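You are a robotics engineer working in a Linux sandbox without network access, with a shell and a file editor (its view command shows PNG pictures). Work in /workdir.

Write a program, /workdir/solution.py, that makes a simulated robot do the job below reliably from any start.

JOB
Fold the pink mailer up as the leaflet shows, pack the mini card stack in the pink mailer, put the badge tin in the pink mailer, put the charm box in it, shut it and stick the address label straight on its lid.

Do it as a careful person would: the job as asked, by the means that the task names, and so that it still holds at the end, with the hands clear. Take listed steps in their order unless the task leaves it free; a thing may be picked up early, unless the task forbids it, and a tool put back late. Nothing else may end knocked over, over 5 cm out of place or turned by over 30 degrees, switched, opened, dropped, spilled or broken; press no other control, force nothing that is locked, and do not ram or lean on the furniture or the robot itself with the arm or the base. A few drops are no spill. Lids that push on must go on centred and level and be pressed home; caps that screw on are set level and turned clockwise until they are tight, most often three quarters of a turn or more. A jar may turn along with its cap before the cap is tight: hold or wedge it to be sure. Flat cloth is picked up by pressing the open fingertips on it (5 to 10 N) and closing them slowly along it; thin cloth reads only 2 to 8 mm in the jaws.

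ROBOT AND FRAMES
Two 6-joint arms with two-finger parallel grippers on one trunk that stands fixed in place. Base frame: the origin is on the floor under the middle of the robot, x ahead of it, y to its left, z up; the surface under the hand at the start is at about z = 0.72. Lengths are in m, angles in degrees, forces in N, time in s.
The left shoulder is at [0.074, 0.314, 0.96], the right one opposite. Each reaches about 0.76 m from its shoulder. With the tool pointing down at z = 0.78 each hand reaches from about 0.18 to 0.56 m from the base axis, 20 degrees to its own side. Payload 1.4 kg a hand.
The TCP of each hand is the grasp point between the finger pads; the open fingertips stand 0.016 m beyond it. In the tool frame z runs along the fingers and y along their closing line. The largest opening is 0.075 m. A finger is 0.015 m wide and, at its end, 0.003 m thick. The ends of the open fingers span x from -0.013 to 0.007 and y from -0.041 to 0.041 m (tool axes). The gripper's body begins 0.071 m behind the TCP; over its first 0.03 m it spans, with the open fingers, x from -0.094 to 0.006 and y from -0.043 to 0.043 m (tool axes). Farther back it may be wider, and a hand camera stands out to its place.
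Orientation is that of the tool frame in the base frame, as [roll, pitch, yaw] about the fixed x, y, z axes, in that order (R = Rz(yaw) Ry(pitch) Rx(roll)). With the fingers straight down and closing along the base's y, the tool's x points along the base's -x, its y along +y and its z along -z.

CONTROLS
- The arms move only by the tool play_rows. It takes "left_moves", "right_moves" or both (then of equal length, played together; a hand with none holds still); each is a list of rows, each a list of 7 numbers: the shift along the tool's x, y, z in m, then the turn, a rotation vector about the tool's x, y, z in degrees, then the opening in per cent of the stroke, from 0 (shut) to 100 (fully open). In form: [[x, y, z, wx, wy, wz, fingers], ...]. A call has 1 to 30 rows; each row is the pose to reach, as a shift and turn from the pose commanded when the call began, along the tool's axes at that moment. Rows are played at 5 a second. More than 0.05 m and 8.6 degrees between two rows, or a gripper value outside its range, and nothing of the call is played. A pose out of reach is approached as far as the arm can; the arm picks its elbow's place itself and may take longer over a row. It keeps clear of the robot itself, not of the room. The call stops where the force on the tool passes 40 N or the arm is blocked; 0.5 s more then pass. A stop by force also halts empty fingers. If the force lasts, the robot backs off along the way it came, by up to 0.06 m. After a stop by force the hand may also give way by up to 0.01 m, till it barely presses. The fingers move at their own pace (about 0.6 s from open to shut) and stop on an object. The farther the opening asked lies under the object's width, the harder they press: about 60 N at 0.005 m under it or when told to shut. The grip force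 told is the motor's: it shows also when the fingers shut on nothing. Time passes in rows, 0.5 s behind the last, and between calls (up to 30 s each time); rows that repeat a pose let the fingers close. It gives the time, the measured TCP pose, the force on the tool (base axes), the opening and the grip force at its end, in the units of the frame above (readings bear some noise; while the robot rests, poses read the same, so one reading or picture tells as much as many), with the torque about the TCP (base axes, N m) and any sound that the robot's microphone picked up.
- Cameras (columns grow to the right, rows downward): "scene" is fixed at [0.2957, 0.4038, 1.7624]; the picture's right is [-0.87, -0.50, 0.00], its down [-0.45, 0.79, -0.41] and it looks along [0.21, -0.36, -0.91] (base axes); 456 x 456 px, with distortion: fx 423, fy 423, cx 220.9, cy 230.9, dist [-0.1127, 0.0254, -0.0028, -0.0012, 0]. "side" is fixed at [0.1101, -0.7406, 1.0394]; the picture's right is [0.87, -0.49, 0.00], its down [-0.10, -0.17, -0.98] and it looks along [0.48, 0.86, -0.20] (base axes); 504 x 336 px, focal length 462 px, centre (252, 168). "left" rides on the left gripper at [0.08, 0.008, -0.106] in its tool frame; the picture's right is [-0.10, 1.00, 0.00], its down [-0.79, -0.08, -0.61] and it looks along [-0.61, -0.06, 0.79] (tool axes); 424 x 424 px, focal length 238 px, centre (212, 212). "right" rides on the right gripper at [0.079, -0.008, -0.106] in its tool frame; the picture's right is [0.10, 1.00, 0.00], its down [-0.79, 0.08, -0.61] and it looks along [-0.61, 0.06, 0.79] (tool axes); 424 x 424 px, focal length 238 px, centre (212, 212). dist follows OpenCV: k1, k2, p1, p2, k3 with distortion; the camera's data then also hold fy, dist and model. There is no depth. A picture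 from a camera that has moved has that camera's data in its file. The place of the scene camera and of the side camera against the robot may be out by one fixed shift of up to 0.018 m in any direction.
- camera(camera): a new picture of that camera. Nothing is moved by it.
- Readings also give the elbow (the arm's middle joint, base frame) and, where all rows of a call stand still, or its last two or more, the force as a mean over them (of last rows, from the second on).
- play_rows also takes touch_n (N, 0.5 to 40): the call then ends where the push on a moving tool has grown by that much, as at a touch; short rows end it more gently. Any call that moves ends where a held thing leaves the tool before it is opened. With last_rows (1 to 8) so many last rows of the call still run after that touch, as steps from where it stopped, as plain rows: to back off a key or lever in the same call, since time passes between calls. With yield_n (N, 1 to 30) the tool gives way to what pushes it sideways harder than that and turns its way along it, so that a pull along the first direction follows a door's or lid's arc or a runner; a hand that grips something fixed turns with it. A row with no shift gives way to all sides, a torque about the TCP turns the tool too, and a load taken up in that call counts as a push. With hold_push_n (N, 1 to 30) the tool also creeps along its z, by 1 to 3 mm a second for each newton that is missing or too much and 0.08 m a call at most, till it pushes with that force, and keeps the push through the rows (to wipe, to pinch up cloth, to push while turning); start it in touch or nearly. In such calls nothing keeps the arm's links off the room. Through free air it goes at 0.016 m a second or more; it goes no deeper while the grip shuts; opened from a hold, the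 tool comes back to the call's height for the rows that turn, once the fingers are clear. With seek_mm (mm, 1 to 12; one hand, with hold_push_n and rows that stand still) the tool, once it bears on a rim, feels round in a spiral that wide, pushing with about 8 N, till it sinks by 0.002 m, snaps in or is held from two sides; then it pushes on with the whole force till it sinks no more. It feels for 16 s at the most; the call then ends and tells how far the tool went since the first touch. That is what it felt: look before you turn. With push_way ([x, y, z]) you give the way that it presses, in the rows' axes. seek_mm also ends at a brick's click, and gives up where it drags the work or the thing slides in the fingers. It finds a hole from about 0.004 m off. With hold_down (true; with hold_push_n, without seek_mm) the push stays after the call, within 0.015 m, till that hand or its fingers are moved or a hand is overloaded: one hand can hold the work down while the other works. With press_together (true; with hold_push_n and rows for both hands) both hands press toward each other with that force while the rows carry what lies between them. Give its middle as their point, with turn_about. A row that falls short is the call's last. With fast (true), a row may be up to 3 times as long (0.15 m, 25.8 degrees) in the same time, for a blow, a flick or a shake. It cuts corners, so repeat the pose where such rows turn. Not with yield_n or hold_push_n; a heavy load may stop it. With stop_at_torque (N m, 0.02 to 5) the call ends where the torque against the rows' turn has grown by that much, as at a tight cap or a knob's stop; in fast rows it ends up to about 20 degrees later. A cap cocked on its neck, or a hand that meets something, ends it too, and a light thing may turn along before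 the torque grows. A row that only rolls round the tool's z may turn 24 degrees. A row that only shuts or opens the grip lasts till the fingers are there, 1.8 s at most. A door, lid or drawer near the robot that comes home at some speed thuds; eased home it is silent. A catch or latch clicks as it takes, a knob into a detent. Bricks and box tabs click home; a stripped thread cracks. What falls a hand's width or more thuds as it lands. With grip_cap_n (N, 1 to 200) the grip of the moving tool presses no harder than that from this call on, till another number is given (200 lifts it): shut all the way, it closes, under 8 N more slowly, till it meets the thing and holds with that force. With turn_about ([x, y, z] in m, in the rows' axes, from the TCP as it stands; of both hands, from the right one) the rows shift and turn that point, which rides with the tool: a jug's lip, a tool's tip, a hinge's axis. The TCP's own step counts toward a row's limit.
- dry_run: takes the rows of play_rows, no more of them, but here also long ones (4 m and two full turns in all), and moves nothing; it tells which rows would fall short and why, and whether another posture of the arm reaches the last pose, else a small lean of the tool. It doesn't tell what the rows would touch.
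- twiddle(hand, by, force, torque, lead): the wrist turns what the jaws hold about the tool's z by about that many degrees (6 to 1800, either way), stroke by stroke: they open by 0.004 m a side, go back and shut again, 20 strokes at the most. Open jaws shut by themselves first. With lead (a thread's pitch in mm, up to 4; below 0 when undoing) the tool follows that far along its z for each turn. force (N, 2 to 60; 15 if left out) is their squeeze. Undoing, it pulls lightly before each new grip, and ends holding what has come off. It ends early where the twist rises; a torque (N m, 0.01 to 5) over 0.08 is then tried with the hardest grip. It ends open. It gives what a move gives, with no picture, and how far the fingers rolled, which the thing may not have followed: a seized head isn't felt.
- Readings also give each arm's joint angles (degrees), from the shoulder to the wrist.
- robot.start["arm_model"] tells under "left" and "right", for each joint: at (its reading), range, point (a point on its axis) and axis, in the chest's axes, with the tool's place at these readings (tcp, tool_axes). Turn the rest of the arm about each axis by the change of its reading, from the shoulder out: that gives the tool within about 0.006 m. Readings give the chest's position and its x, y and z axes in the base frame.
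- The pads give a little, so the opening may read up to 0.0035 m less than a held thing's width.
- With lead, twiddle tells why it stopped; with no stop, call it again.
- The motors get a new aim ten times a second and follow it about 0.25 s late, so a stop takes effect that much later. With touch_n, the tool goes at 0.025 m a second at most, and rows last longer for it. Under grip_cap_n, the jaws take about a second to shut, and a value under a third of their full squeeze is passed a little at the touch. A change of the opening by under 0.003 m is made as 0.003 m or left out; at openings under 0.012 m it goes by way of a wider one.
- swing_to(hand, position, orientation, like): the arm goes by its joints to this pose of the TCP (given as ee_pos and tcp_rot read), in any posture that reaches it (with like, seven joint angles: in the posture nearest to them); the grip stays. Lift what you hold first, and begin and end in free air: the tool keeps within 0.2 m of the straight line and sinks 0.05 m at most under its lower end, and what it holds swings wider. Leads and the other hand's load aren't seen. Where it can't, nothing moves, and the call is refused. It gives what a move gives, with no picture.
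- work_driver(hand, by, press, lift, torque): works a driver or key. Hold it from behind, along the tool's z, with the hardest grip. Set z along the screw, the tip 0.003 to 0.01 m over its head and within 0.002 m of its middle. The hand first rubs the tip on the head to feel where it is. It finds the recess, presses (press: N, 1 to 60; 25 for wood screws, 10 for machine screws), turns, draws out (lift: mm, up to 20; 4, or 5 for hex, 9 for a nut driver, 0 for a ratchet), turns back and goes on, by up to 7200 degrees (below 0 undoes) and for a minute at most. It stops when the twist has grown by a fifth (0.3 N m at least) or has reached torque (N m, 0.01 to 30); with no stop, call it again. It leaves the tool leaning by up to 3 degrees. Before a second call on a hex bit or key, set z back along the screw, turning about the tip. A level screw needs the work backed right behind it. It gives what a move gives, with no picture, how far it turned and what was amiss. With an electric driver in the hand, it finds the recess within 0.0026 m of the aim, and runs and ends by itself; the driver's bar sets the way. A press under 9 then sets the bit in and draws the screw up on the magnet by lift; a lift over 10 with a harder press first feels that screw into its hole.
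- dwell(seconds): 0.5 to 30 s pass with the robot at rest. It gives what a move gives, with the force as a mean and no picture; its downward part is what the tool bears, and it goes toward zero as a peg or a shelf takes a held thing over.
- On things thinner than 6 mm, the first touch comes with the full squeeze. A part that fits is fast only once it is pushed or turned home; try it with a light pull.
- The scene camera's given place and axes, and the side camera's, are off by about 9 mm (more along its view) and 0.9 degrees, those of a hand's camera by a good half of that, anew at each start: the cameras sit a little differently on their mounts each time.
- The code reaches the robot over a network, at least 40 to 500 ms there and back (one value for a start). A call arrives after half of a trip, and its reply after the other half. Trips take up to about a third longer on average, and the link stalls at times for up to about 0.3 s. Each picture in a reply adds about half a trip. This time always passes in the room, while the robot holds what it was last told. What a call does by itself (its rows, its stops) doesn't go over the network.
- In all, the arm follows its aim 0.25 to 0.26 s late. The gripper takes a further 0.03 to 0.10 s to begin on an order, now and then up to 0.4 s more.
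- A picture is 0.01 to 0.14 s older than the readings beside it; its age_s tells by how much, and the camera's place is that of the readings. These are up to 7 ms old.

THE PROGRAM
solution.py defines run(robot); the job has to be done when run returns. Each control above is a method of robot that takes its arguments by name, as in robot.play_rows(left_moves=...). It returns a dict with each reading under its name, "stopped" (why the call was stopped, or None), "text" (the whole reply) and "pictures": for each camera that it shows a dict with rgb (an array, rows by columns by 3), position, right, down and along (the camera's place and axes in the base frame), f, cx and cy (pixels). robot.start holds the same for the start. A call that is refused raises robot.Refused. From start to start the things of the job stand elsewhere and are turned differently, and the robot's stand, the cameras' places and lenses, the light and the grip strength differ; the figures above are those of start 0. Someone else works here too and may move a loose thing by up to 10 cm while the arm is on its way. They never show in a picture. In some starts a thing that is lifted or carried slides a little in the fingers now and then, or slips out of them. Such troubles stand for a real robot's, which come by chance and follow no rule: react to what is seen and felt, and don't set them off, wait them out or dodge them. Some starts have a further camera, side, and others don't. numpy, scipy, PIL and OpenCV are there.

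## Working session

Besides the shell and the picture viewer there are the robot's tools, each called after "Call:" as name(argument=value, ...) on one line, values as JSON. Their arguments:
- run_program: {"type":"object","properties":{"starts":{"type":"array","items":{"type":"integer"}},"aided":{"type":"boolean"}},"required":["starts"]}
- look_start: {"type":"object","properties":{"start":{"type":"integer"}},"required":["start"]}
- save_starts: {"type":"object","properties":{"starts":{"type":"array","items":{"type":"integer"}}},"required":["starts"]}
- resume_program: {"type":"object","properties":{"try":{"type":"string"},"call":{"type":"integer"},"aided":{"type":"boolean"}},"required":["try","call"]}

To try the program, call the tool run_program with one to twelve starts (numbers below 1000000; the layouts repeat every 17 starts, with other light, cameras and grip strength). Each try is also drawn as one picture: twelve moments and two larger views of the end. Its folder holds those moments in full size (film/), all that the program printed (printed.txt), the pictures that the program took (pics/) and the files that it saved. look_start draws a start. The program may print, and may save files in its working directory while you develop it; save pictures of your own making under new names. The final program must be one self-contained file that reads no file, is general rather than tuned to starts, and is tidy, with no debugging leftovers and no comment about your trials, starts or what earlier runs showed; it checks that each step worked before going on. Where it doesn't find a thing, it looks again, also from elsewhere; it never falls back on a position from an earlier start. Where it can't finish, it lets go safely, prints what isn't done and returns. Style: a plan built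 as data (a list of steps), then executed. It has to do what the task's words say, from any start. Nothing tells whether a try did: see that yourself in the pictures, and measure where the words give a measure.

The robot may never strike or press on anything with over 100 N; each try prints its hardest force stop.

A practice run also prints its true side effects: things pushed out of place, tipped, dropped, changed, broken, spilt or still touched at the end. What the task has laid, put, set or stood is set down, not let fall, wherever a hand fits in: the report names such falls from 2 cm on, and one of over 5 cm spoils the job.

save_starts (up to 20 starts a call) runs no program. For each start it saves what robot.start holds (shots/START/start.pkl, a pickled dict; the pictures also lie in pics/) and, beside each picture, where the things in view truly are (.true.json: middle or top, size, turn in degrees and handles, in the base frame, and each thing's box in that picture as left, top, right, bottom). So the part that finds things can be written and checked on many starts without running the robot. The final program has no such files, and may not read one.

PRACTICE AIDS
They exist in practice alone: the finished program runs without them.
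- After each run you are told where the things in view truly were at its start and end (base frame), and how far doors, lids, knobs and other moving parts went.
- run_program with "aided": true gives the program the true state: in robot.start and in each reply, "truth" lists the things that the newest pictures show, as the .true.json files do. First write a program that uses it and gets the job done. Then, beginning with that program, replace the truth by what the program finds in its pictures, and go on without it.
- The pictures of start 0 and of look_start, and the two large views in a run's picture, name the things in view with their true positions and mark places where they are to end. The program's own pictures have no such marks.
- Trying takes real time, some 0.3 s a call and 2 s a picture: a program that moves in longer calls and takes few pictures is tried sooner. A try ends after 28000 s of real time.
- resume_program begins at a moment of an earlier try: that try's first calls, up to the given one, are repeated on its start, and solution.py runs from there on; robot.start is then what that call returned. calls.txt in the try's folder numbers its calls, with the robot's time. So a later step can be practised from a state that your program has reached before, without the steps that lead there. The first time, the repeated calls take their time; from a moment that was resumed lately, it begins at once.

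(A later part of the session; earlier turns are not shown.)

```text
truly, parts that move: pink mailer left front ear turns from 90 (shut) to 0 (open) degrees: -0 at the start, -7.2 to 159.2 on the way, 89.4 at the end; pink mailer left inner wall turns from 90 (shut) to 0 (open) degrees: -0 at the start, -0.2 to 111.2 on the way, 89.1 at the end; pink mailer left wall top turns from 90 (shut) to 0 (open) degrees: -0 at the start, -0.2 to 98.9 on the way, 90.1 at the end; pink mailer left outer wall turns from 90 (shut) to 0 (open) degrees: -0 at the start, -0 to 90.5 on the way, 89.6 at the end; pink mailer front wall turns from 90 (shut) to 0 (open) degrees: 0 at the start, 0 to 138.4 on the way, 89.2 at the end; pink mailer right inner wall turns from 90 (shut) to 0 (open) degrees: -0 at the start, -0 to 99.8 on the way, 85.9 at the end; pink mailer left back ear turns from 90 (shut) to 0 (open) degrees: 0 at the start, -26.2 to 151.6 on the way, 89.5 at the end; pink mailer right wall top turns from 90 (shut) to 0 (open) degrees: -0 at the start, -0.2 to 99.2 on the way, 93.4 at the end
101 s: done: find everything
168 s: done: slide the blank into reach
206 s: done: loosen the front wall
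242 s: done: loosen the left wing
304 s: done: raise the back wall
383 s: done: crease the back wall
524 s: done: raise the front wall
587 s: done: crease the front wall
641 s: done: fold the right front ear in
741 s: done: fold the right back ear in
752 s: done: turn the mailer square
800 s: done: fold the left front ear in
852 s: done: fold the left back ear in
903 s: done: raise the left outer wall
985 s: done: roll the left inner wall in
1028 s: done: raise the right outer wall
1091 s: done: roll the right inner wall in
1124 s: done: pack the mini card stack
1157 s: done: pack the badge tin
1185 s: done: pack the charm box
1242 s: done: fold the left wing in
1294 s: done: fold the right wing in
1350 s: done: crease the tuck flap
1404 s: done: shut the lid
1461 s: done: lay the label on the lid
1499 s: done: press the label on
The mailer is packed, shut and labelled.

start 134: the program ran to its end; ended at 1439 s after 640 calls; force stops 0; side effects: none; picture: runs/053_start134/film.png
truly, at the start (base frame, m): pink mailer middle [0.407, -0.016, 0.721], turned -105.0 degrees; mini card stack middle [0.286, 0.364, 0.734], turned 99.0 degrees; pink mailer inside top [0.411, -0.017, 0.723], turned -105.0 degrees; badge tin middle [0.373, 0.392, 0.734], turned 85.0 degrees; charm box middle [0.466, 0.37, 0.734], turned 90.0 degrees; address label middle [0.425, -0.42, 0.795], turned -100.0 degrees; gift project board middle [0.376, 0.362, 0.723], turned 95.0 degrees; pink mailer right front ear middle [0.3, -0.099, 0.721], turned to -0.0 degrees (shut 90.0, open 0.0); pink mailer front wall middle [0.327, 0.005, 0.721], turned to 0.0 degrees (shut 90.0, open 0.0); pink mailer right outer wall middle [0.376, -0.132, 0.721], turned to -0.0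 degrees (shut 90.0, open 0.0); pink mailer right wall top middle [0.367, -0.166, 0.721], turned to -0.0 degrees (shut 90.0, open 0.0); pink mailer right inner wall middle [0.358, -0.199, 0.721], turned to -0.0 degrees (shut 90.0, open 0.0); pink mailer right back ear middle [0.458, -0.141, 0.721], turned to 0.0 degrees (shut 90.0, open 0.0); pink mailer back wall middle [0.487, -0.038, 0.721], turned to -0.0 degrees (shut 90.0, open 0.0); pink mailer left front ear middle [0.356, 0.109, 0.721], turned to -0.0 degrees (shut 90.0, open 0.0); pink mailer left inner wall middle [0.456, 0.166, 0.721], turned to -0.0 degrees (shut 90.0, open 0.0)
truly, at the end (base frame, m): pink mailer middle [0.388, -0.046, 0.721], turned -92.0 degrees; mini card stack middle [0.398, -0.055, 0.731], turned 90.0 degrees; pink mailer inside top [0.392, -0.046, 0.723], turned -92.0 degrees; badge tin middle [0.398, -0.059, 0.747], turned -11.0 degrees; charm box middle [0.394, -0.052, 0.763], turned 90.0 degrees; address label middle [0.386, -0.065, 0.784], turned -93.0 degrees; gift project board middle [0.376, 0.362, 0.723], turned 95.0 degrees; label feeder middle [0.468, -0.428, 0.757], turned -100.0 degrees; pink mailer right wall top middle [0.384, -0.131, 0.785], turned to 85.2 degrees (shut 90.0, open 0.0); pink mailer right front ear middle [0.355, -0.13, 0.752], turned to 89.5 degrees (shut 90.0, open 0.0)
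truly, parts that move: pink mailer right front ear turns from 90 (shut) to 0 (open) degrees: -0 at the start, -5.8 to 151.2 on the way, 89.5 at the end; pink mailer front wall turns from 90 (shut) to 0 (open) degrees: 0 at the start, 0 to 137.7 on the way, 89.2 at the end; pink mailer right outer wall turns from 90 (shut) to 0 (open) degrees: -0 at the start, -0 to 90.6 on the way, 89.6 at the end; pink mailer right wall top turns from 90 (shut) to 0 (open) degrees: -0 at the start, -0.1 to 99.6 on the way, 85.2 at the end; pink mailer right inner wall turns from 90 (shut) to 0 (open) degrees: -0 at the start, -0 to 121.1 on the way, 94.1 at the end; pink mailer right back ear turns from 90 (shut) to 0 (open) degrees: 0 at the start, -24.3 to 149.1 on the way, 89.5 at the end; pink mailer back wall turns from 90 (shut) to 0 (open) degrees: -0 at the start, -0.1 to 145.2 on the way, 91.2 at the end; pink mailer left front ear turns from 90 (shut) to 0 (open) degrees: -0 at the start, -5.8 to 158 on the way, 89.4 at the end
101 s: done: find everything
144 s: done: slide the blank into reach
181 s: done: loosen the front wall
230 s: trouble as I tried to loosen the left wing: it has not come out as it should
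284 s: done: loosen the left wing
345 s: done: raise the back wall
430 s: done: crease the back wall
463 s: done: raise the front wall
526 s: done: crease the front wall
577 s: done: fold the right front ear in
671 s: done: fold the right back ear in
685 s: done: turn the mailer square
730 s: done: fold the left front ear in
780 s: done: fold the left back ear in
830 s: done: raise the left outer wall
910 s: done: roll the left inner wall in
966 s: done: raise the right outer wall
1034 s: done: roll the right inner wall in
1068 s: done: pack the mini card stack
1097 s: done: pack the badge tin
1126 s: done: pack the charm box
1183 s: done: fold the left wing in
1235 s: done: fold the right wing in
1289 s: done: crease the tuck flap
1343 s: done: shut the lid
1404 s: done: lay the label on the lid
1439 s: done: press the label on
The mailer is packed, shut and labelled.
```

```bash
cd /workdir; cat src/g_pack.py; cat src/k_plan.py; cat src/e_things.py
```

```text
# ---------------------------------------------------------------- packing

SLACK = 7.0


def carrying(cell, side, *legs):
    """Work of several legs, with free travel between them, in which a hand keeps the same grip on a thing."""
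    legs = [[stage._replace(other=ALONE) for stage in leg] for leg in legs]
    cost = sum(cell.rate_alike(side, leg)[1] for leg in legs)
    if not np.isfinite(cost).any():
        raise Trouble(f"no clear way for the {SIDE[side]} hand")
    return Work(cost.min(), side, [[pick(stage, cost.argmin()) for stage in leg] for leg in legs], None, cell.mailer)


def in_mailer(cell, point):
    return (np.abs(apply(inv(cell.mailer.pose), point)[:2]) < (HALF_DEPTH, WING_HINGE)).all()


def pile(cell):
    """The pose of an item set on what lies in the middle of the mailer already, in the mailer's frame."""
    tops = [pose[2, 3] + MAT_TOP + ITEM_HEIGHT for pose in cell.packed.values() if np.linalg.norm(pose[:2, 3]) < 60]
    return flat_pose(7, 0, 90, max(tops + [CARD]) - MAT_TOP)


def fetching(cell, name, lengthwise):
    """Stages that take an item by two sides, and stages that set it on the pile in the mailer, leaning away from the lid."""
    width, disc = THINGS[name].size[0 if lengthwise else 1], not THINGS[name].ranges[2]
    yaw, nod, cant, fin = grid(range(90 * lengthwise, 360, 30 if disc else 180), range(0, 64, 7), range(-12, 13, 3), (90, -90))
    opening, cost = min(width + 20, OPEN), ((nod - 14) / 14) ** 2 + (cant / 2.5) ** 2 + 8 * lengthwise
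    take = skimming(turn(0, cant) @ attitude(0, 0, nod), (MAT_TOP + 3) * UP, 0, opening)
    take = cell.places[name] @ turn(2, yaw) @ shift(z=-0.4 * np.abs(cant)) @ take
    lay = skimming(turn(1, -7) @ attitude(fin, fin, np.minimum(nod, 42)), (MAT_TOP + 5) * UP, 0, width)
    lay = cell.mailer.pose @ shift(*pile(cell)[:3, 3]) @ lay
    over = shift(z=WALL_HEIGHT + 22 - MAT_TOP - pile(cell)[2, 3] + np.maximum(nod - 42, 0)) @ shift(*-6 * cell.mailer.pose[:3, 0]) @ lay
    leaning = {hinge: min(cell.mailer.angles[hinge], 0) - give for hinge, give in (("lid", 5), ("tuck flap", 10))}
    yielding = cell.mailer.folded({"front wall": 84, **leaning})
    return ([Stage(shift(z=height) @ take @ shift(z=-back), opening, cell.mailer, (name, "mat"), cost)
             for height, back in ((15, 40), (0, 0), (12, 0), (30, 55))],
            [Stage(poses, width + SLACK, yielding, ("front wall", "back wall", "lid", "base"))
             for poses in (shift(*-25 * cell.mailer.pose[:3, 0] + 10 * UP) @ over, over, lay)])


def plan_packing(cell, side, name):
    length, width = THINGS[name].size[:2]
    grips = (False, True) if width < length < OPEN - 10 else (False,)
    work = easiest(lambda lengthwise: carrying(cell, side, *fetching(cell, name, lengthwise)), grips)
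    if work is None:
        raise Trouble(f"the {SIDE[side]} hand cannot get at the {name}")
    return work


def spot(cell, side, name):
    """Find a thing anew: with a hand's camera or, failing that, with the scene camera and the arms out of the way."""
    pose = locate(photograph(cell, side), THINGS[name], cell.places[name], (120, 120, THINGS[name].ranges[2]))
    if pose is None:
        seek(cell, [name])
    else:
        note_place(cell, name, pose)


def approach(cell, side, name):
    """Bring a hand over an item, going by its own camera; gives the stages that take it and those that lay it down."""
    for _ in range(4):
        expected, (take, lay) = cell.places[name], plan_packing(cell, side, name).stages
        cell.travel(side, take[0].poses, take[0].opening)
        spot(cell, side, name)
        if remoteness(expected, cell.places[name]) < 25:
            if not np.allclose(cell.arms[side].target, take[0].poses, atol=3):
                cell.travel(side, take[0].poses, take[0].opening)
            return [stage._replace(poses=cell.places[name] @ inv(expected) @ stage.poses) for stage in take], lay
    raise Trouble(f"the {name} does not stay where it was seen")


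def pack(cell, name):
    side = arranged(cell, lambda side: plan_packing(cell, side, name), (LEFT, RIGHT)).side
    cell.park(-side)
    take, lay = approach(cell, side, name)
    arm, planned = cell.arms[side], lay[0].mailer

    def check_grip():
        if abs(arm.width + SLACK - lay[0].opening) > 6:
            raise Trouble(f"the {name} is not in the fingers")

    def height():
        return (arm.pose - lay[2].poses)[2, 3]

    rows = cell.track(side, [Way(shift(z=8) @ take[1].poses @ shift(z=-16))], 10)
    cell.play({side: rows + cell.track(side, ways_of(take[1:2]), 4, rows)})
    cell.move(side, Way(None, 0), rest=6, grip_cap_n=18)
    check_grip()
    cell.move(side, *[Way(stage.poses) for stage in take[2:]], pace=12)
    cell.blocks.pop(name)
    cell.carried = side, take
    arm.burden = np.r_[FINGERTIP - (0, 0, 6), THINGS[name].size[0] / 2]
    cell.travel(side, lay[0].poses, pace=9)
    check_grip()
    look(cell, side)
    lay = following(cell, lay, planned)
    rows = cell.track(side, [Way(lay[1].poses), Way(shift(z=12) @ lay[2].poses)], 8)
    cell.play({side: rows + cell.track(side, [Way(lay[2].poses)], 4, rows)})
    if height() > 6:
        cell.move(side, Way(None, None, wrench(-3 * UP)), rest=2)
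    if height() > 18:
        raise Trouble(f"the {name} does not go down into the mailer")
    check_grip()
    cell.move(side, Way(None, lay[0].opening), rest=2, grip_cap_n=200)
    arm.burden, cell.carried = EMPTY, None
    cell.follow(side, lay[1::-1], pace=10)
    cell.move(side, Way(None, OPEN))
    pose = locate(photograph(cell, side), THINGS[name], cell.mailer.pose @ pile(cell), (50, 70, THINGS[name].ranges[2]), 0.2)
    if pose is None or not in_mailer(cell, pose[:3, 3]):
        raise Trouble(f"the {name} is not seen in the mailer")
    cell.packed[name] = inv(cell.mailer.pose) @ pose


def find_item(cell, name):
    """Find an item after a mishap: it may lie in the mailer already."""
    cell.park_both()
    pose = locate(photograph(cell), THINGS[name], cell.mailer.pose @ pile(cell), (40, 70, THINGS[name].ranges[2]), 0.33)
    if pose is not None and in_mailer(cell, pose[:3, 3]):
        cell.packed[name] = inv(cell.mailer.pose) @ pose
        cell.blocks.pop(name, None)
    else:
        seek(cell, [name])


# ---------------------------------------------------------------- shutting

def gripping_lid(mailer, side):
    """A stage in which the fingers reach down over the tuck flap and grip the lid."""
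    along, tilt, flip = grid(side * vec(0, 25, 50), range(-24, 25, 8), (1, -1))
    return Stage(gripping(mailer.frames()["lid"], LID_DEPTH - 9, along, tilt, flip), 40, mailer, ("lid", "tuck flap"),
                 (tilt / 16) ** 2 + (along / 25) ** 2, FREE, ALONE)


def follow_braced(cell, side, stages, pace, gripped=True):
    """Follow stages while the other hand, which grips the work or stands behind it, pushes back as hard."""
    arm, other = cell.arms[side], cell.arms[-side]
    rows = cell.track(side, ways_of(stages), pace)
    levers = apply(arm.true_links(np.array([joints for joints, _, _ in rows]))[-1], FINGERTIP) - apply(other.target, FINGERTIP)
    back = cell.mailer.pose[:3, 0]
    answers = [wrench(-force[:3], lever) if gripped else wrench(-back * max(force[:3] @ back, 0))
               for (_, _, force), lever in zip(rows, levers)]
    cell.play({side: rows, -side: [(other.aim, other.grip, answer) for answer in answers]})


def fold_wing(cell, side, top=172, seconds=10):
    def planner(side):
        return plan_work(cell, side, turning_in(cell.mailer, side, wing, (38, -side * 52), top), 2, gripping_lid(cell.mailer, -side))

    wing = f"{SIDE[side]} lid wing"
    work = begin(cell, arranged(cell, planner, [side]))
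    cell.follow(side, work[:2], pace=9)
    follow_braced(cell, side, work[2:] + [work[-1]._replace(force=1.3 * work[-1].force)], 9)
    back, rest = eased(cell, work, wing, seconds)
    follow_braced(cell, side, back, 12)
    cell.mailer = cell.mailer.folded({wing: rest})
    lift_off(cell, side)
    lift_off(cell, -side, 40, 85)
    review(cell, side, span(wing, 0, 120), at=(30, side * 50, 110))


def creasing(mailer, side, top):
    """Stages in which the fingers grip the tuck flap from its side and turn it down, leaning the lid back."""
    flap = "tuck flap"
    out, tilt, flip = grid((24, 34), range(20, 111, 10), (1, -1))

    def stage(angle, opening=0.0):
        state = mailer.folded({flap: angle, "lid": mailer.angles["lid"] - 22 * angle / top})
        return Stage(gripping(state.frames()[flap], out, side * 58, side * tilt, flip), opening, state, (flap, f"{SIDE[side]} lid wing"),
                     ((tilt - 60) / 40) ** 2)

    around = stage(mailer.angles[flap], 34)
    return [around._replace(poses=around.poses @ shift(z=-55)), around, *map(stage, np.linspace(mailer.angles[flap], top, 9))]


def crease_tuck(cell, top=110, seconds=6):
    def planner(side):
        return plan_work(cell, side, creasing(cell.mailer, side, top), 10, gripping_front(cell.mailer, side, 6))

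    planned = arranged(cell, planner, (RIGHT, LEFT))
    side, work = planned.side, begin(cell, planned)
    cell.follow(side, work[:2], pace=7)
    cell.move(side, Way(None, 0), rest=1, grip_cap_n=200)
    cell.follow(side, work[2:], pace=9)
    back, rest = eased(cell, work[2:], "tuck flap", seconds)
    cell.follow(side, back[:-1], pace=12)
    cell.mailer = cell.mailer.folded({"tuck flap": rest})
    lift_off(cell, side, 34)
    lift_off(cell, -side, 34)
    review(cell, side, span("lid", -20, 20), span("tuck flap", 0, 90))


def shutting(mailer, side):
    """Stages that pinch the tuck flap toward the lid, swing both down until the flap is behind the front wall, and press the lid home."""
    flap, nods = "tuck flap", range(-45, 46, 5)
    ajar, bent, along = mailer.angles["lid"], mailer.angles[flap], side * 10

    def pinch(lid, tuck, out, slack, wall=90):
        lid, tuck = max(lid, ajar), max(tuck, bent)
        state, lean = mailer.folded({"back wall": wall, "lid": lid, flap: tuck}), np.clip(lid - 22, 0, 34)
        frames, point = state.frames(), state.point(flap, out, along, -CARD / 2)
        width = (apply(inv(frames["lid"]), point)[2] + CARD / 2) / cos(lid - lean)
        stage = straddling(state, point, 180, -lean, min(width + slack, OPEN), (flap, "lid", "front wall"), nods)
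        across = resistance(flap, tuck, bent) / out
        moment = resistance("lid", lid, ajar) - across * (out + LID_DEPTH * cos(tuck))
        if slack < 0:
            drive = frames["lid"][:3, 2] * moment / (LID_DEPTH + out * cos(tuck) - width * sin(lid - lean))
        else:
            drive = frames[flap][:3, 0] * moment / LID_DEPTH / sin(tuck)
        return stage._replace(force=wrench(across * frames[flap][:3, 2] + drive))

    def press(lid, tuck, lean, opening, force):
        state = mailer.folded({"back wall": 90, "lid": lid, flap: tuck})
        point = state.point("lid", LID_DEPTH - 36, along, -CARD / 2)
        stage = straddling(state, point, 180, -lean, opening, (flap, "lid", "front wall"), nods, -1)
        return stage._replace(force=wrench(force * state.frames()["lid"][:3, 2]))

    pinches = ((ajar, bent, 28, OPEN, mailer.angles["back wall"]), (ajar + 4, bent + 12, 32, OPEN), (ajar + 7, 86, 34, OPEN),
               (ajar + 11, 108, 35, OPEN), (16, 114, 37, 6), (28, 116, 37, -2), (40, 116, 37, -5), (50, 116, 37, -5),
               (58, 116, 37, -5), (66, 112, 37, -4))
    presses = ((74, 100, 26, 45, 2), (80, 95, 16, 56, 2.5), (86, 92, 8, 70, 3), (91, 90, 5, OPEN, 4), (92, 90, 5, OPEN, 8))
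    stages = [pinch(*values) for values in pinches] + [press(*values) for values in presses]
    clear = shift(*-14 * mailer.frames()[flap][:3, 2]) @ stages[0].poses
    return [Stage(shift(z=height) @ clear, OPEN, mailer, (flap,)) for height in (40, 0)] + stages


def backing(mailer, side):
    """A stage in which the shut fingers stand behind the middle of the back wall."""
    best, worse = [pushing(mailer, side, "back wall", spot, mailer.angles["back wall"]) for spot in ((46, side * 8), (50, side * 26))]
    return best._replace(poses=np.concatenate([best.poses, worse.poses]), cost=np.r_[best.cost, worse.cost + 10], other=ALONE)


SHUT = {"back wall": 91, "lid": 91, "tuck flap": 88, "left lid wing": 100, "right lid wing": 100}
LID_IN_DOUBT = [{"lid": lid, "tuck flap": tuck} for lid in range(-8, 93, 4) for tuck in range(40, 111, 20)]


def plan_shutting(cell, side):
    """As a shut mailer cannot be moved any more, the work on its label counts as well."""
    work = plan_work(cell, side, shutting(cell.mailer, side), 16, backing(cell.mailer, -side))
    cell.mailer = work.mailer.folded(SHUT)
    later = easiest(partial(plan_labelling, cell), (RIGHT, LEFT))
    cell.mailer = work.mailer
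    return work._replace(effort=max(work.effort, later.effort if later else 2 * HARD))


def back_out(cell, side, stages):
    """Take the fingers back through the stages that they came by, so that the half-shut lid does not catch on them."""
    for stage in stages[::-1]:
        with suppress(Trouble):
            cell.follow(side, [stage._replace(force=FREE)], pace=8)
    for hinge in ("lid", "tuck flap"):
        angles = [stage.mailer.angles[hinge] for stage in stages]
        cell.mailer = cell.mailer.folded({hinge: max(settled(max(angles), 10), angles[0])})


def shut_lid(cell):
    planned = arranged(cell, partial(plan_shutting, cell), (RIGHT, LEFT))
    side, work = planned.side, begin(cell, planned)
    for count, stage in enumerate(work):
        try:
            persist(partial(follow_braced, cell, side, [stage], 7, gripped=False))
        except Trouble:
            back_out(cell, side, work[:max(count, 1)])
            raise
        cell.mailer = stage.mailer
    cell.wait(2)
    lift_off(cell, -side)
    lift_off(cell, side)


def lid_stands_up(picture, mailer):
    """Whether a picture shows pink where an open lid would stand out from the outline of the shut mailer."""
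    shut = np.array(list(mailer.folded(SHUT, shift(z=8) @ mailer.pose).frames().values()))
    spots, shares = np.stack(grid((70, 84, 96), range(-70, 71, 10), [0]), 1), []
    for angle in (0, 20, 40, 56):
        points = apply(mailer.folded({**SHUT, "lid": angle}).frames()["lid"], spots)
        pixels = picture.project(points[first_hits(shut, picture.eye, points)[0] < 0])
        pink = picture.at(picture.pink, pixels)[picture.shows(pixels)] > 0.5
        shares.append(pink.sum() / (len(pink) + 2))
    return max(shares) > 0.5


def is_shut(cell):
    """Whether the lid has stayed down, as a hand's camera shows it from the side; from then on it counts as fixed."""
    lid = cell.mailer.angles["lid"]
    shut = lid > 76
    for side in (RIGHT, LEFT) if lid > 40 else ():
        with suppress(Trouble):
            cell.park(-side)
            across = cell.mailer.pose[:3, :3] @ vec(0.1, -1.2 * side, -1)
            cell.travel(side, overlooking(cell, side, apply(cell.mailer.pose, vec(0, 0, 75)), (240, 280), across), OPEN)
            shut = not lid_stands_up(photograph(cell, side), cell.mailer)
            break
    if shut:
        cell.lock(SHUT)
    else:
        cell.mailer = cell.mailer.folded({"lid": min(lid, 56)})
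    return shut
# ---------------------------------------------------------------- the plan

Step = namedtuple("Step", "name action arguments done doubts needs", defaults=((), None, (), ()))
ATTEMPTS, MOST_MISHAPS = 5, 16


def folded(hinge, least):
    return lambda cell: cell.mailer.angles[hinge] >= least


def folding(name, action, arguments, hinge, least, needs=()):
    """A step that is done when a hinge is folded far enough."""
    most = least + (20 if hinge in ("front wall", "back wall") and least > 60 else 30)
    return Step(name, action, arguments, folded(hinge, least), [span(hinge, 0, most)], needs)


def make_plan():
    """The job as a list of steps. After a mishap the steps that one `needs` are checked again, and repeated where they have come undone."""
    loosen_wing = folding("loosen the left wing", pry, ("left lid wing", (LEFT, RIGHT), (-58,), 17, 7, 13), "left lid wing", 14)
    raise_back = folding("raise the back wall", raise_back_wall, (LEFT,), "back wall", 40, [loosen_wing])
    raise_front = folding("raise the front wall", swing_front_wall, (100, 4), "front wall", 38)
    ears = {side: [folding(f"fold the {name} {END[end]} ear in", fold_ear, (side, end), f"{name} {END[end]} ear", 72) for end in END]
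            for side, name in SIDE.items()}
    plan = [Step("find everything", find_everything),
            Step("slide the blank into reach", bring_to, (ASKEW,)),
            folding("loosen the front wall", pry, ("front wall", (RIGHT, LEFT), (-25, 25, -50, 50), 17, 13, 20, 35), "front wall", 14),
            loosen_wing,
            raise_back,
            folding("crease the back wall", carry_over, (BACK, 141, (3, 8, 12), 30), "back wall", 72, [raise_back]),
            raise_front,
            folding("crease the front wall", carry_over, (FRONT, 138, (3,), 15), "front wall", 68, [raise_front]),
            *ears[RIGHT],
            Step("turn the mailer square", bring_to, (SQUARE,)),
            *ears[LEFT]]
    for side, name in SIDE.items():
        rise = folding(f"raise the {name} outer wall", raise_side, (side,), f"{name} outer wall", 25, ears[side])
        roll = Step(f"roll the {name} inner wall in", roll_in, (side,), partial(doubled, side), walls_in_doubt(side), [*ears[side], rise])
        plan += [rise, roll]
    plan += [Step(f"pack the {name}", pack, (name,), lambda cell, name=name: name in cell.packed) for name in ITEMS]
    plan += [folding(f"fold the {name} wing in", fold_wing, (side,), f"{name} lid wing", 85) for side, name in SIDE.items()]
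    crease = folding("crease the tuck flap", crease_tuck, (), "tuck flap", 40)
    return plan + [crease,
                   Step("shut the lid", shut_lid, (), is_shut, [LID_IN_DOUBT], [crease]),
                   Step("lay the label on the lid", lay_label, (), is_labelled),
                   Step("press the label on", press_label)]


def put_back(cell):
    """Set a thing that a hand still carries down where it took it."""
    side, (above, taken, *lifted) = cell.carried
    cell.carried = None
    cell.travel(side, lifted[-1].poses, pace=8)
    cell.move(side, *[Way(stage.poses) for stage in lifted[-2::-1] + [taken]], pace=5)
    cell.move(side, Way(None, above.opening), rest=2, grip_cap_n=200)
    cell.follow(side, [above])


def let_go(cell):
    """Free both hands without dropping anything, and take them out of the way."""
    carrier = cell.carried and cell.carried[0]
    for side, arm in sorted(cell.arms.items(), key=lambda pair: -pair[1].target[2, 3]):
        gripping_card = arm.grip == 0 and arm.width > 1.5
        at_mailer = side != carrier and cell.mailer and (gripping_card or cell.mailer.distance(apply(arm.pose, FINGERTIP)) < 30)
        if at_mailer or arm.target[2, 3] < TABLE + 60:
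            with suppress(Trouble):
                lift_off(cell, side, side != carrier and arm.width > 1 and min(arm.width + 22, OPEN), 70)
    if carrier:
        with suppress(Trouble):
            put_back(cell)
    for side in (*SIDE, *SIDE):
        cell.arms[side].burden = EMPTY
        with suppress(Trouble):
            cell.park(side)


def take_stock(cell, step):
    """After a mishap, see how things stand."""
    if step.action is find_everything:
        return
    doubts = [paths for each in (*step.needs, step) for paths in each.doubts]
    with suppress(Trouble):
        look(cell, None, step.doubts, 30.0)
    with suppress(Trouble):
        review(cell, LEFT if cell.mailer.pose[1, 3] > 0 else RIGHT, *doubts)
    if step.action is pack:
        with suppress(Trouble):
            find_item(cell, *step.arguments)


def is_done(cell, step):
    return step.done is not None and step.done(cell)


def perform(cell, step):
    step.action(cell, *step.arguments)
    if step.done and not step.done(cell):
        raise Trouble("it has not come out as it should")
    print(f"{cell.time:.0f} s: done: {step.name}")


def execute(cell, plan):
    """Work through a plan; gives the steps that could not be done."""
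    todo, mishaps = list(plan), Counter()
    while todo:
        step = todo[0]
        cell.attempt = mishaps[step.name]
        try:
            perform(cell, step)
            todo.pop(0)
        except (Trouble, np.linalg.LinAlgError) as trouble:
            print(f"{cell.time:.0f} s: trouble as I tried to {step.name}: {trouble}")
            mishaps[step.name] += 1
            let_go(cell)
            if mishaps[step.name] == ATTEMPTS or sum(mishaps.values()) == MOST_MISHAPS:
                break
            take_stock(cell, step)
            todo[:1] = [] if is_done(cell, step) else [need for need in step.needs if not is_done(cell, need)] + [step]
    return todo


def run(robot):
    cell = Cell(robot)
    undone = execute(cell, make_plan())
    let_go(cell)
    print("Not done: " + ", ".join(dict.fromkeys(step.name for step in undone)) if undone else "The mailer is packed, shut and labelled.")
# ---------------------------------------------------------------- seeing the other things

Face = namedtuple("Face", "colours points outward sides", defaults=((1, -1),))
Thing = namedtuple("Thing", "faces size centre ranges")


def rim(corners, height, closed=True):
    """Points along an outline that runs anticlockwise, and their outward directions."""
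    corners = np.array(corners, float)
    lines = list(zip(corners, np.roll(corners, -1, 0)))[:len(corners) - 1 + closed]
    gap = sum(np.linalg.norm(b - a) for a, b in lines) / 36
    spots = [(*(a + (b - a) * (k + 0.5) / n), height, *(unit(b - a)[::-1] * (1, -1)), 0)
             for a, b in lines for n in [max(round(np.linalg.norm(b - a) / gap), 1)] for k in range(n)]
    return np.split(np.array(spots), 2, axis=1)


def oblong(length, width, x=0.0):
    return [(x + a * length / 2, b * width / 2) for a, b in ((-1, -1), (1, -1), (1, 1), (-1, 1))]


def disc(diameter):
    return [(cos(angle) * diameter / 2, sin(angle) * diameter / 2) for angle in range(0, 360, 15)]


MAT_TOP, FEEDER_TOP, ITEM_HEIGHT = 6.0, 75.0, 16.0
LABEL_LENGTH, LABEL_WIDTH = 78.0, 54.0
ANYWHERE = (330, 650, 90)
THINGS = {
    "mat": Thing([Face(("blue",), *rim(oblong(280, 180), MAT_TOP))], (280, 180, MAT_TOP), 0, ANYWHERE),
    "address label": Thing([Face(("white", "paper"), *rim(oblong(LABEL_LENGTH, LABEL_WIDTH), FEEDER_TOP)),
                            Face(("slate",), *rim([(-8, -59), (104, -59), (104, 59), (-8, 59)], FEEDER_TOP, False), (1, 0))],
                           (144, 118, FEEDER_TOP), 32, ANYWHERE),
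    "leaflet": Thing([Face(("paper", "white", "red"), *rim([(50, 210), (0, 210), (0, -210), (50, -210)], 4, False), (1, 0)),
                      Face(("wood",), *rim([(0, 210), (0, -210)], 4, False), (-1, 1))], (160, 420, 300), 80, (220, 400, 25)),
    "table's edge": Thing([Face(("wood", "pink", "blue"), *rim([(0, 300), (0, -300)], 0, False))], (0, 0, 0), 0, (330, 0, 15)),
    "mini card stack": Thing([Face(("white", "paper", "teal"), *rim(oblong(85, 54), MAT_TOP + 11))],
                             (85, 54, MAT_TOP + ITEM_HEIGHT), 0, (220, 220, 90)),
    "badge tin": Thing([Face(("yellow",), *rim(disc(42), MAT_TOP + ITEM_HEIGHT))], (52, 52, MAT_TOP + ITEM_HEIGHT), 0, (220, 220, 0)),
    "charm box": Thing([Face(("purple", "lilac"), *rim(oblong(62, 42), MAT_TOP + 9))], (62, 42, MAT_TOP + ITEM_HEIGHT), 0, (220, 220, 90))}
ITEMS = ("mini card stack", "badge tin", "charm box")


def likeness(picture, colours):
    """How surely each pixel has one of these colours rather than another one that there is to see."""
    apart = np.log(cv2.GaussianBlur(picture.rgb, (0, 0), 0.5) / picture.cast + 8)[..., None, :] - np.log(np.add(list(COLOURS.values()), 8))
    light = apart.mean(-1)
    squares = ((apart - light[..., None]) ** 2).sum(-1) / 0.12 ** 2 + (light / 0.35) ** 2
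    odds = np.exp(squares.min(-1, keepdims=True) - squares)
    return np.where(picture.covered, 0.3, odds @ np.isin(list(COLOURS), colours) / odds.sum(-1)).astype(np.float32)


def locate(picture, thing, near, ranges, least=0.4):
    """Where a picture shows a thing, within ranges of x, y and heading from a pose; None if it is not made out there."""
    images = [likeness(picture, face.colours) for face in thing.faces]
    radius = max(np.linalg.norm(thing.faces[0].points[:, :2], axis=1))
    pixel = np.linalg.norm(picture.eye - near[:3, 3]) / picture.focal[0]
    steps = np.geomspace(min(radius / 4, 16), pixel / 5, 5)

    def template(step):
        depth = np.clip(step, 1.6 * pixel, None) + 1.5
        return [(image, np.concatenate([face.points - depth * face.outward, face.points + depth * face.outward]),
                 np.repeat(face.sides, len(face.points)) / len(face.points)) for image, face in zip(images, thing.faces)]

    pose = scan(picture, near, ranges, steps, radius, template)
    rating = min(picture.at(image, picture.project(apply(pose, points))) @ weights for image, points, weights in template(pixel))
    return pose if rating > least else None


def note_place(cell, name, pose):
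    thing = THINGS[name]
    if name in ITEMS and "mat" in cell.blocks:
        on_mat = cell.blocks["mat"].distance(vec(*pose[:2, 3], TABLE + 1)) < 0
        pose = flat_pose(*pose[:2, 3], heading_of(pose), TABLE - MAT_TOP * (not on_mat))
    cell.places[name] = pose
    if thing.size[2]:
        cell.blocks[name] = Block(pose @ shift(thing.centre, 0, thing.size[2] / 2), thing.size)


def survey(cell, picture, names):
    """Find things in a picture of the whole table; tells which of them it does not show."""
    missing = []
    for name in names:
        thing, middle = THINGS[name], flat_pose({"leaflet": 740, "table's edge": 150}.get(name, 450), 0, 0)
        areas = [(middle, thing.ranges)]
        if name in ITEMS:
            areas = [(cell.places.get("mat", middle), thing.ranges), (middle @ shift(y=150), (250, 420, thing.ranges[2]))]
        pose = next((pose for area in areas for pose in [locate(picture, thing, *area)] if pose is not None), None)
        if pose is None:
            missing.append(name)
        else:
            note_place(cell, name, pose)
    return missing


def seek(cell, names):
    """Find things on the table, from as many places as it takes."""
    for picture in overviews(cell):
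        names = survey(cell, picture, names)
        if not names:
            return
    raise Trouble(f"the {names[0]} is not seen")


def find_everything(cell):
    seek(cell, list(THINGS))
    calibrate(cell)
    seek(cell, list(THINGS))
```

```bash
cd /workdir; for s in 119 131 132; do echo == $s; cat runs/053_start$s/printed.txt | cut -c1-200; ls runs/053_start$s/pics | wc -l; done
```

```text
== 119
100 s: done: find everything
141 s: done: slide the blank into reach
173 s: done: loosen the front wall
217 s: done: loosen the left wing
280 s: done: raise the back wall
361 s: done: crease the back wall
397 s: done: raise the front wall
460 s: done: crease the front wall
512 s: done: fold the right front ear in
610 s: done: fold the right back ear in
621 s: done: turn the mailer square
668 s: done: fold the left front ear in
721 s: done: fold the left back ear in
770 s: done: raise the left outer wall
850 s: done: roll the left inner wall in
892 s: done: raise the right outer wall
960 s: done: roll the right inner wall in
1001 s: trouble as I tried to pack the mini card stack: the mini card stack is not seen in the mailer
1051 s: done: pack the badge tin
1082 s: done: pack the charm box
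1137 s: done: fold the left wing in
1190 s: done: fold the right wing in
1239 s: done: crease the tuck flap
1300 s: done: shut the lid
1356 s: done: lay the label on the lid
1392 s: done: press the label on
The mailer is packed, shut and labelled.
212
== 131
108 s: done: find everything
140 s: done: slide the blank into reach
194 s: done: loosen the front wall
252 s: done: loosen the left wing
324 s: done: raise the back wall
412 s: done: crease the back wall
464 s: done: raise the front wall
533 s: done: crease the front wall
589 s: done: fold the right front ear in
692 s: done: fold the right back ear in
705 s: done: turn the mailer square
755 s: done: fold the left front ear in
815 s: done: fold the left back ear in
866 s: done: raise the left outer wall
959 s: done: roll the left inner wall in
1032 s: done: raise the right outer wall
1112 s: done: roll the right inner wall in
1158 s: trouble as I tried to pack the mini card stack: the mini card stack is not seen in the mailer
1236 s: done: pack the badge tin
1272 s: done: pack the charm box
1335 s: done: fold the left wing in
1390 s: done: fold the right wing in
1451 s: done: crease the tuck flap
1512 s: done: shut the lid
1573 s: done: lay the label on the lid
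1612 s: done: press the label on
The mailer is packed, shut and labelled.
224
== 132
102 s: done: find everything
161 s: done: slide the blank into reach
209 s: trouble as I tried to loosen the front wall: a move ended early (stopped in row 6 (right hand): the force on the tool passed its limit at 40 N (the readings are from after the stop); the comman
231 s: trouble as I tried to loosen the front wall: a move fell short
265 s: done: loosen the front wall
315 s: done: loosen the left wing
377 s: done: raise the back wall
461 s: done: crease the back wall
510 s: done: raise the front wall
572 s: done: crease the front wall
634 s: done: fold the right front ear in
730 s: done: fold the right back ear in
741 s: done: turn the mailer square
756 s: trouble as I tried to fold the left front ear in: the arms cannot get at the work
815 s: done: fold the left front ear in
869 s: done: fold the left back ear in
945 s: done: raise the left outer wall
1055 s: done: roll the left inner wall in
1098 s: done: raise the right outer wall
1165 s: done: roll the right inner wall in
1176 s: trouble as I tried to pack the mini card stack: the left hand cannot get at the mini card stack
1191 s: trouble as I tried to pack the mini card stack: the arms cannot get at the work
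1214 s: trouble as I tried to pack the mini card stack: the arms cannot get at the work
1235 s: trouble as I tried to pack the mini card stack: the arms cannot get at the work
1257 s: trouble as I tried to pack the mini card stack: the arms cannot get at the work
Not done: pack the mini card stack, pack the badge tin, pack the charm box, fold the left wing in, fold the right wing in, crease the tuck flap, shut the lid, lay the label on the lid, press the label
228
```

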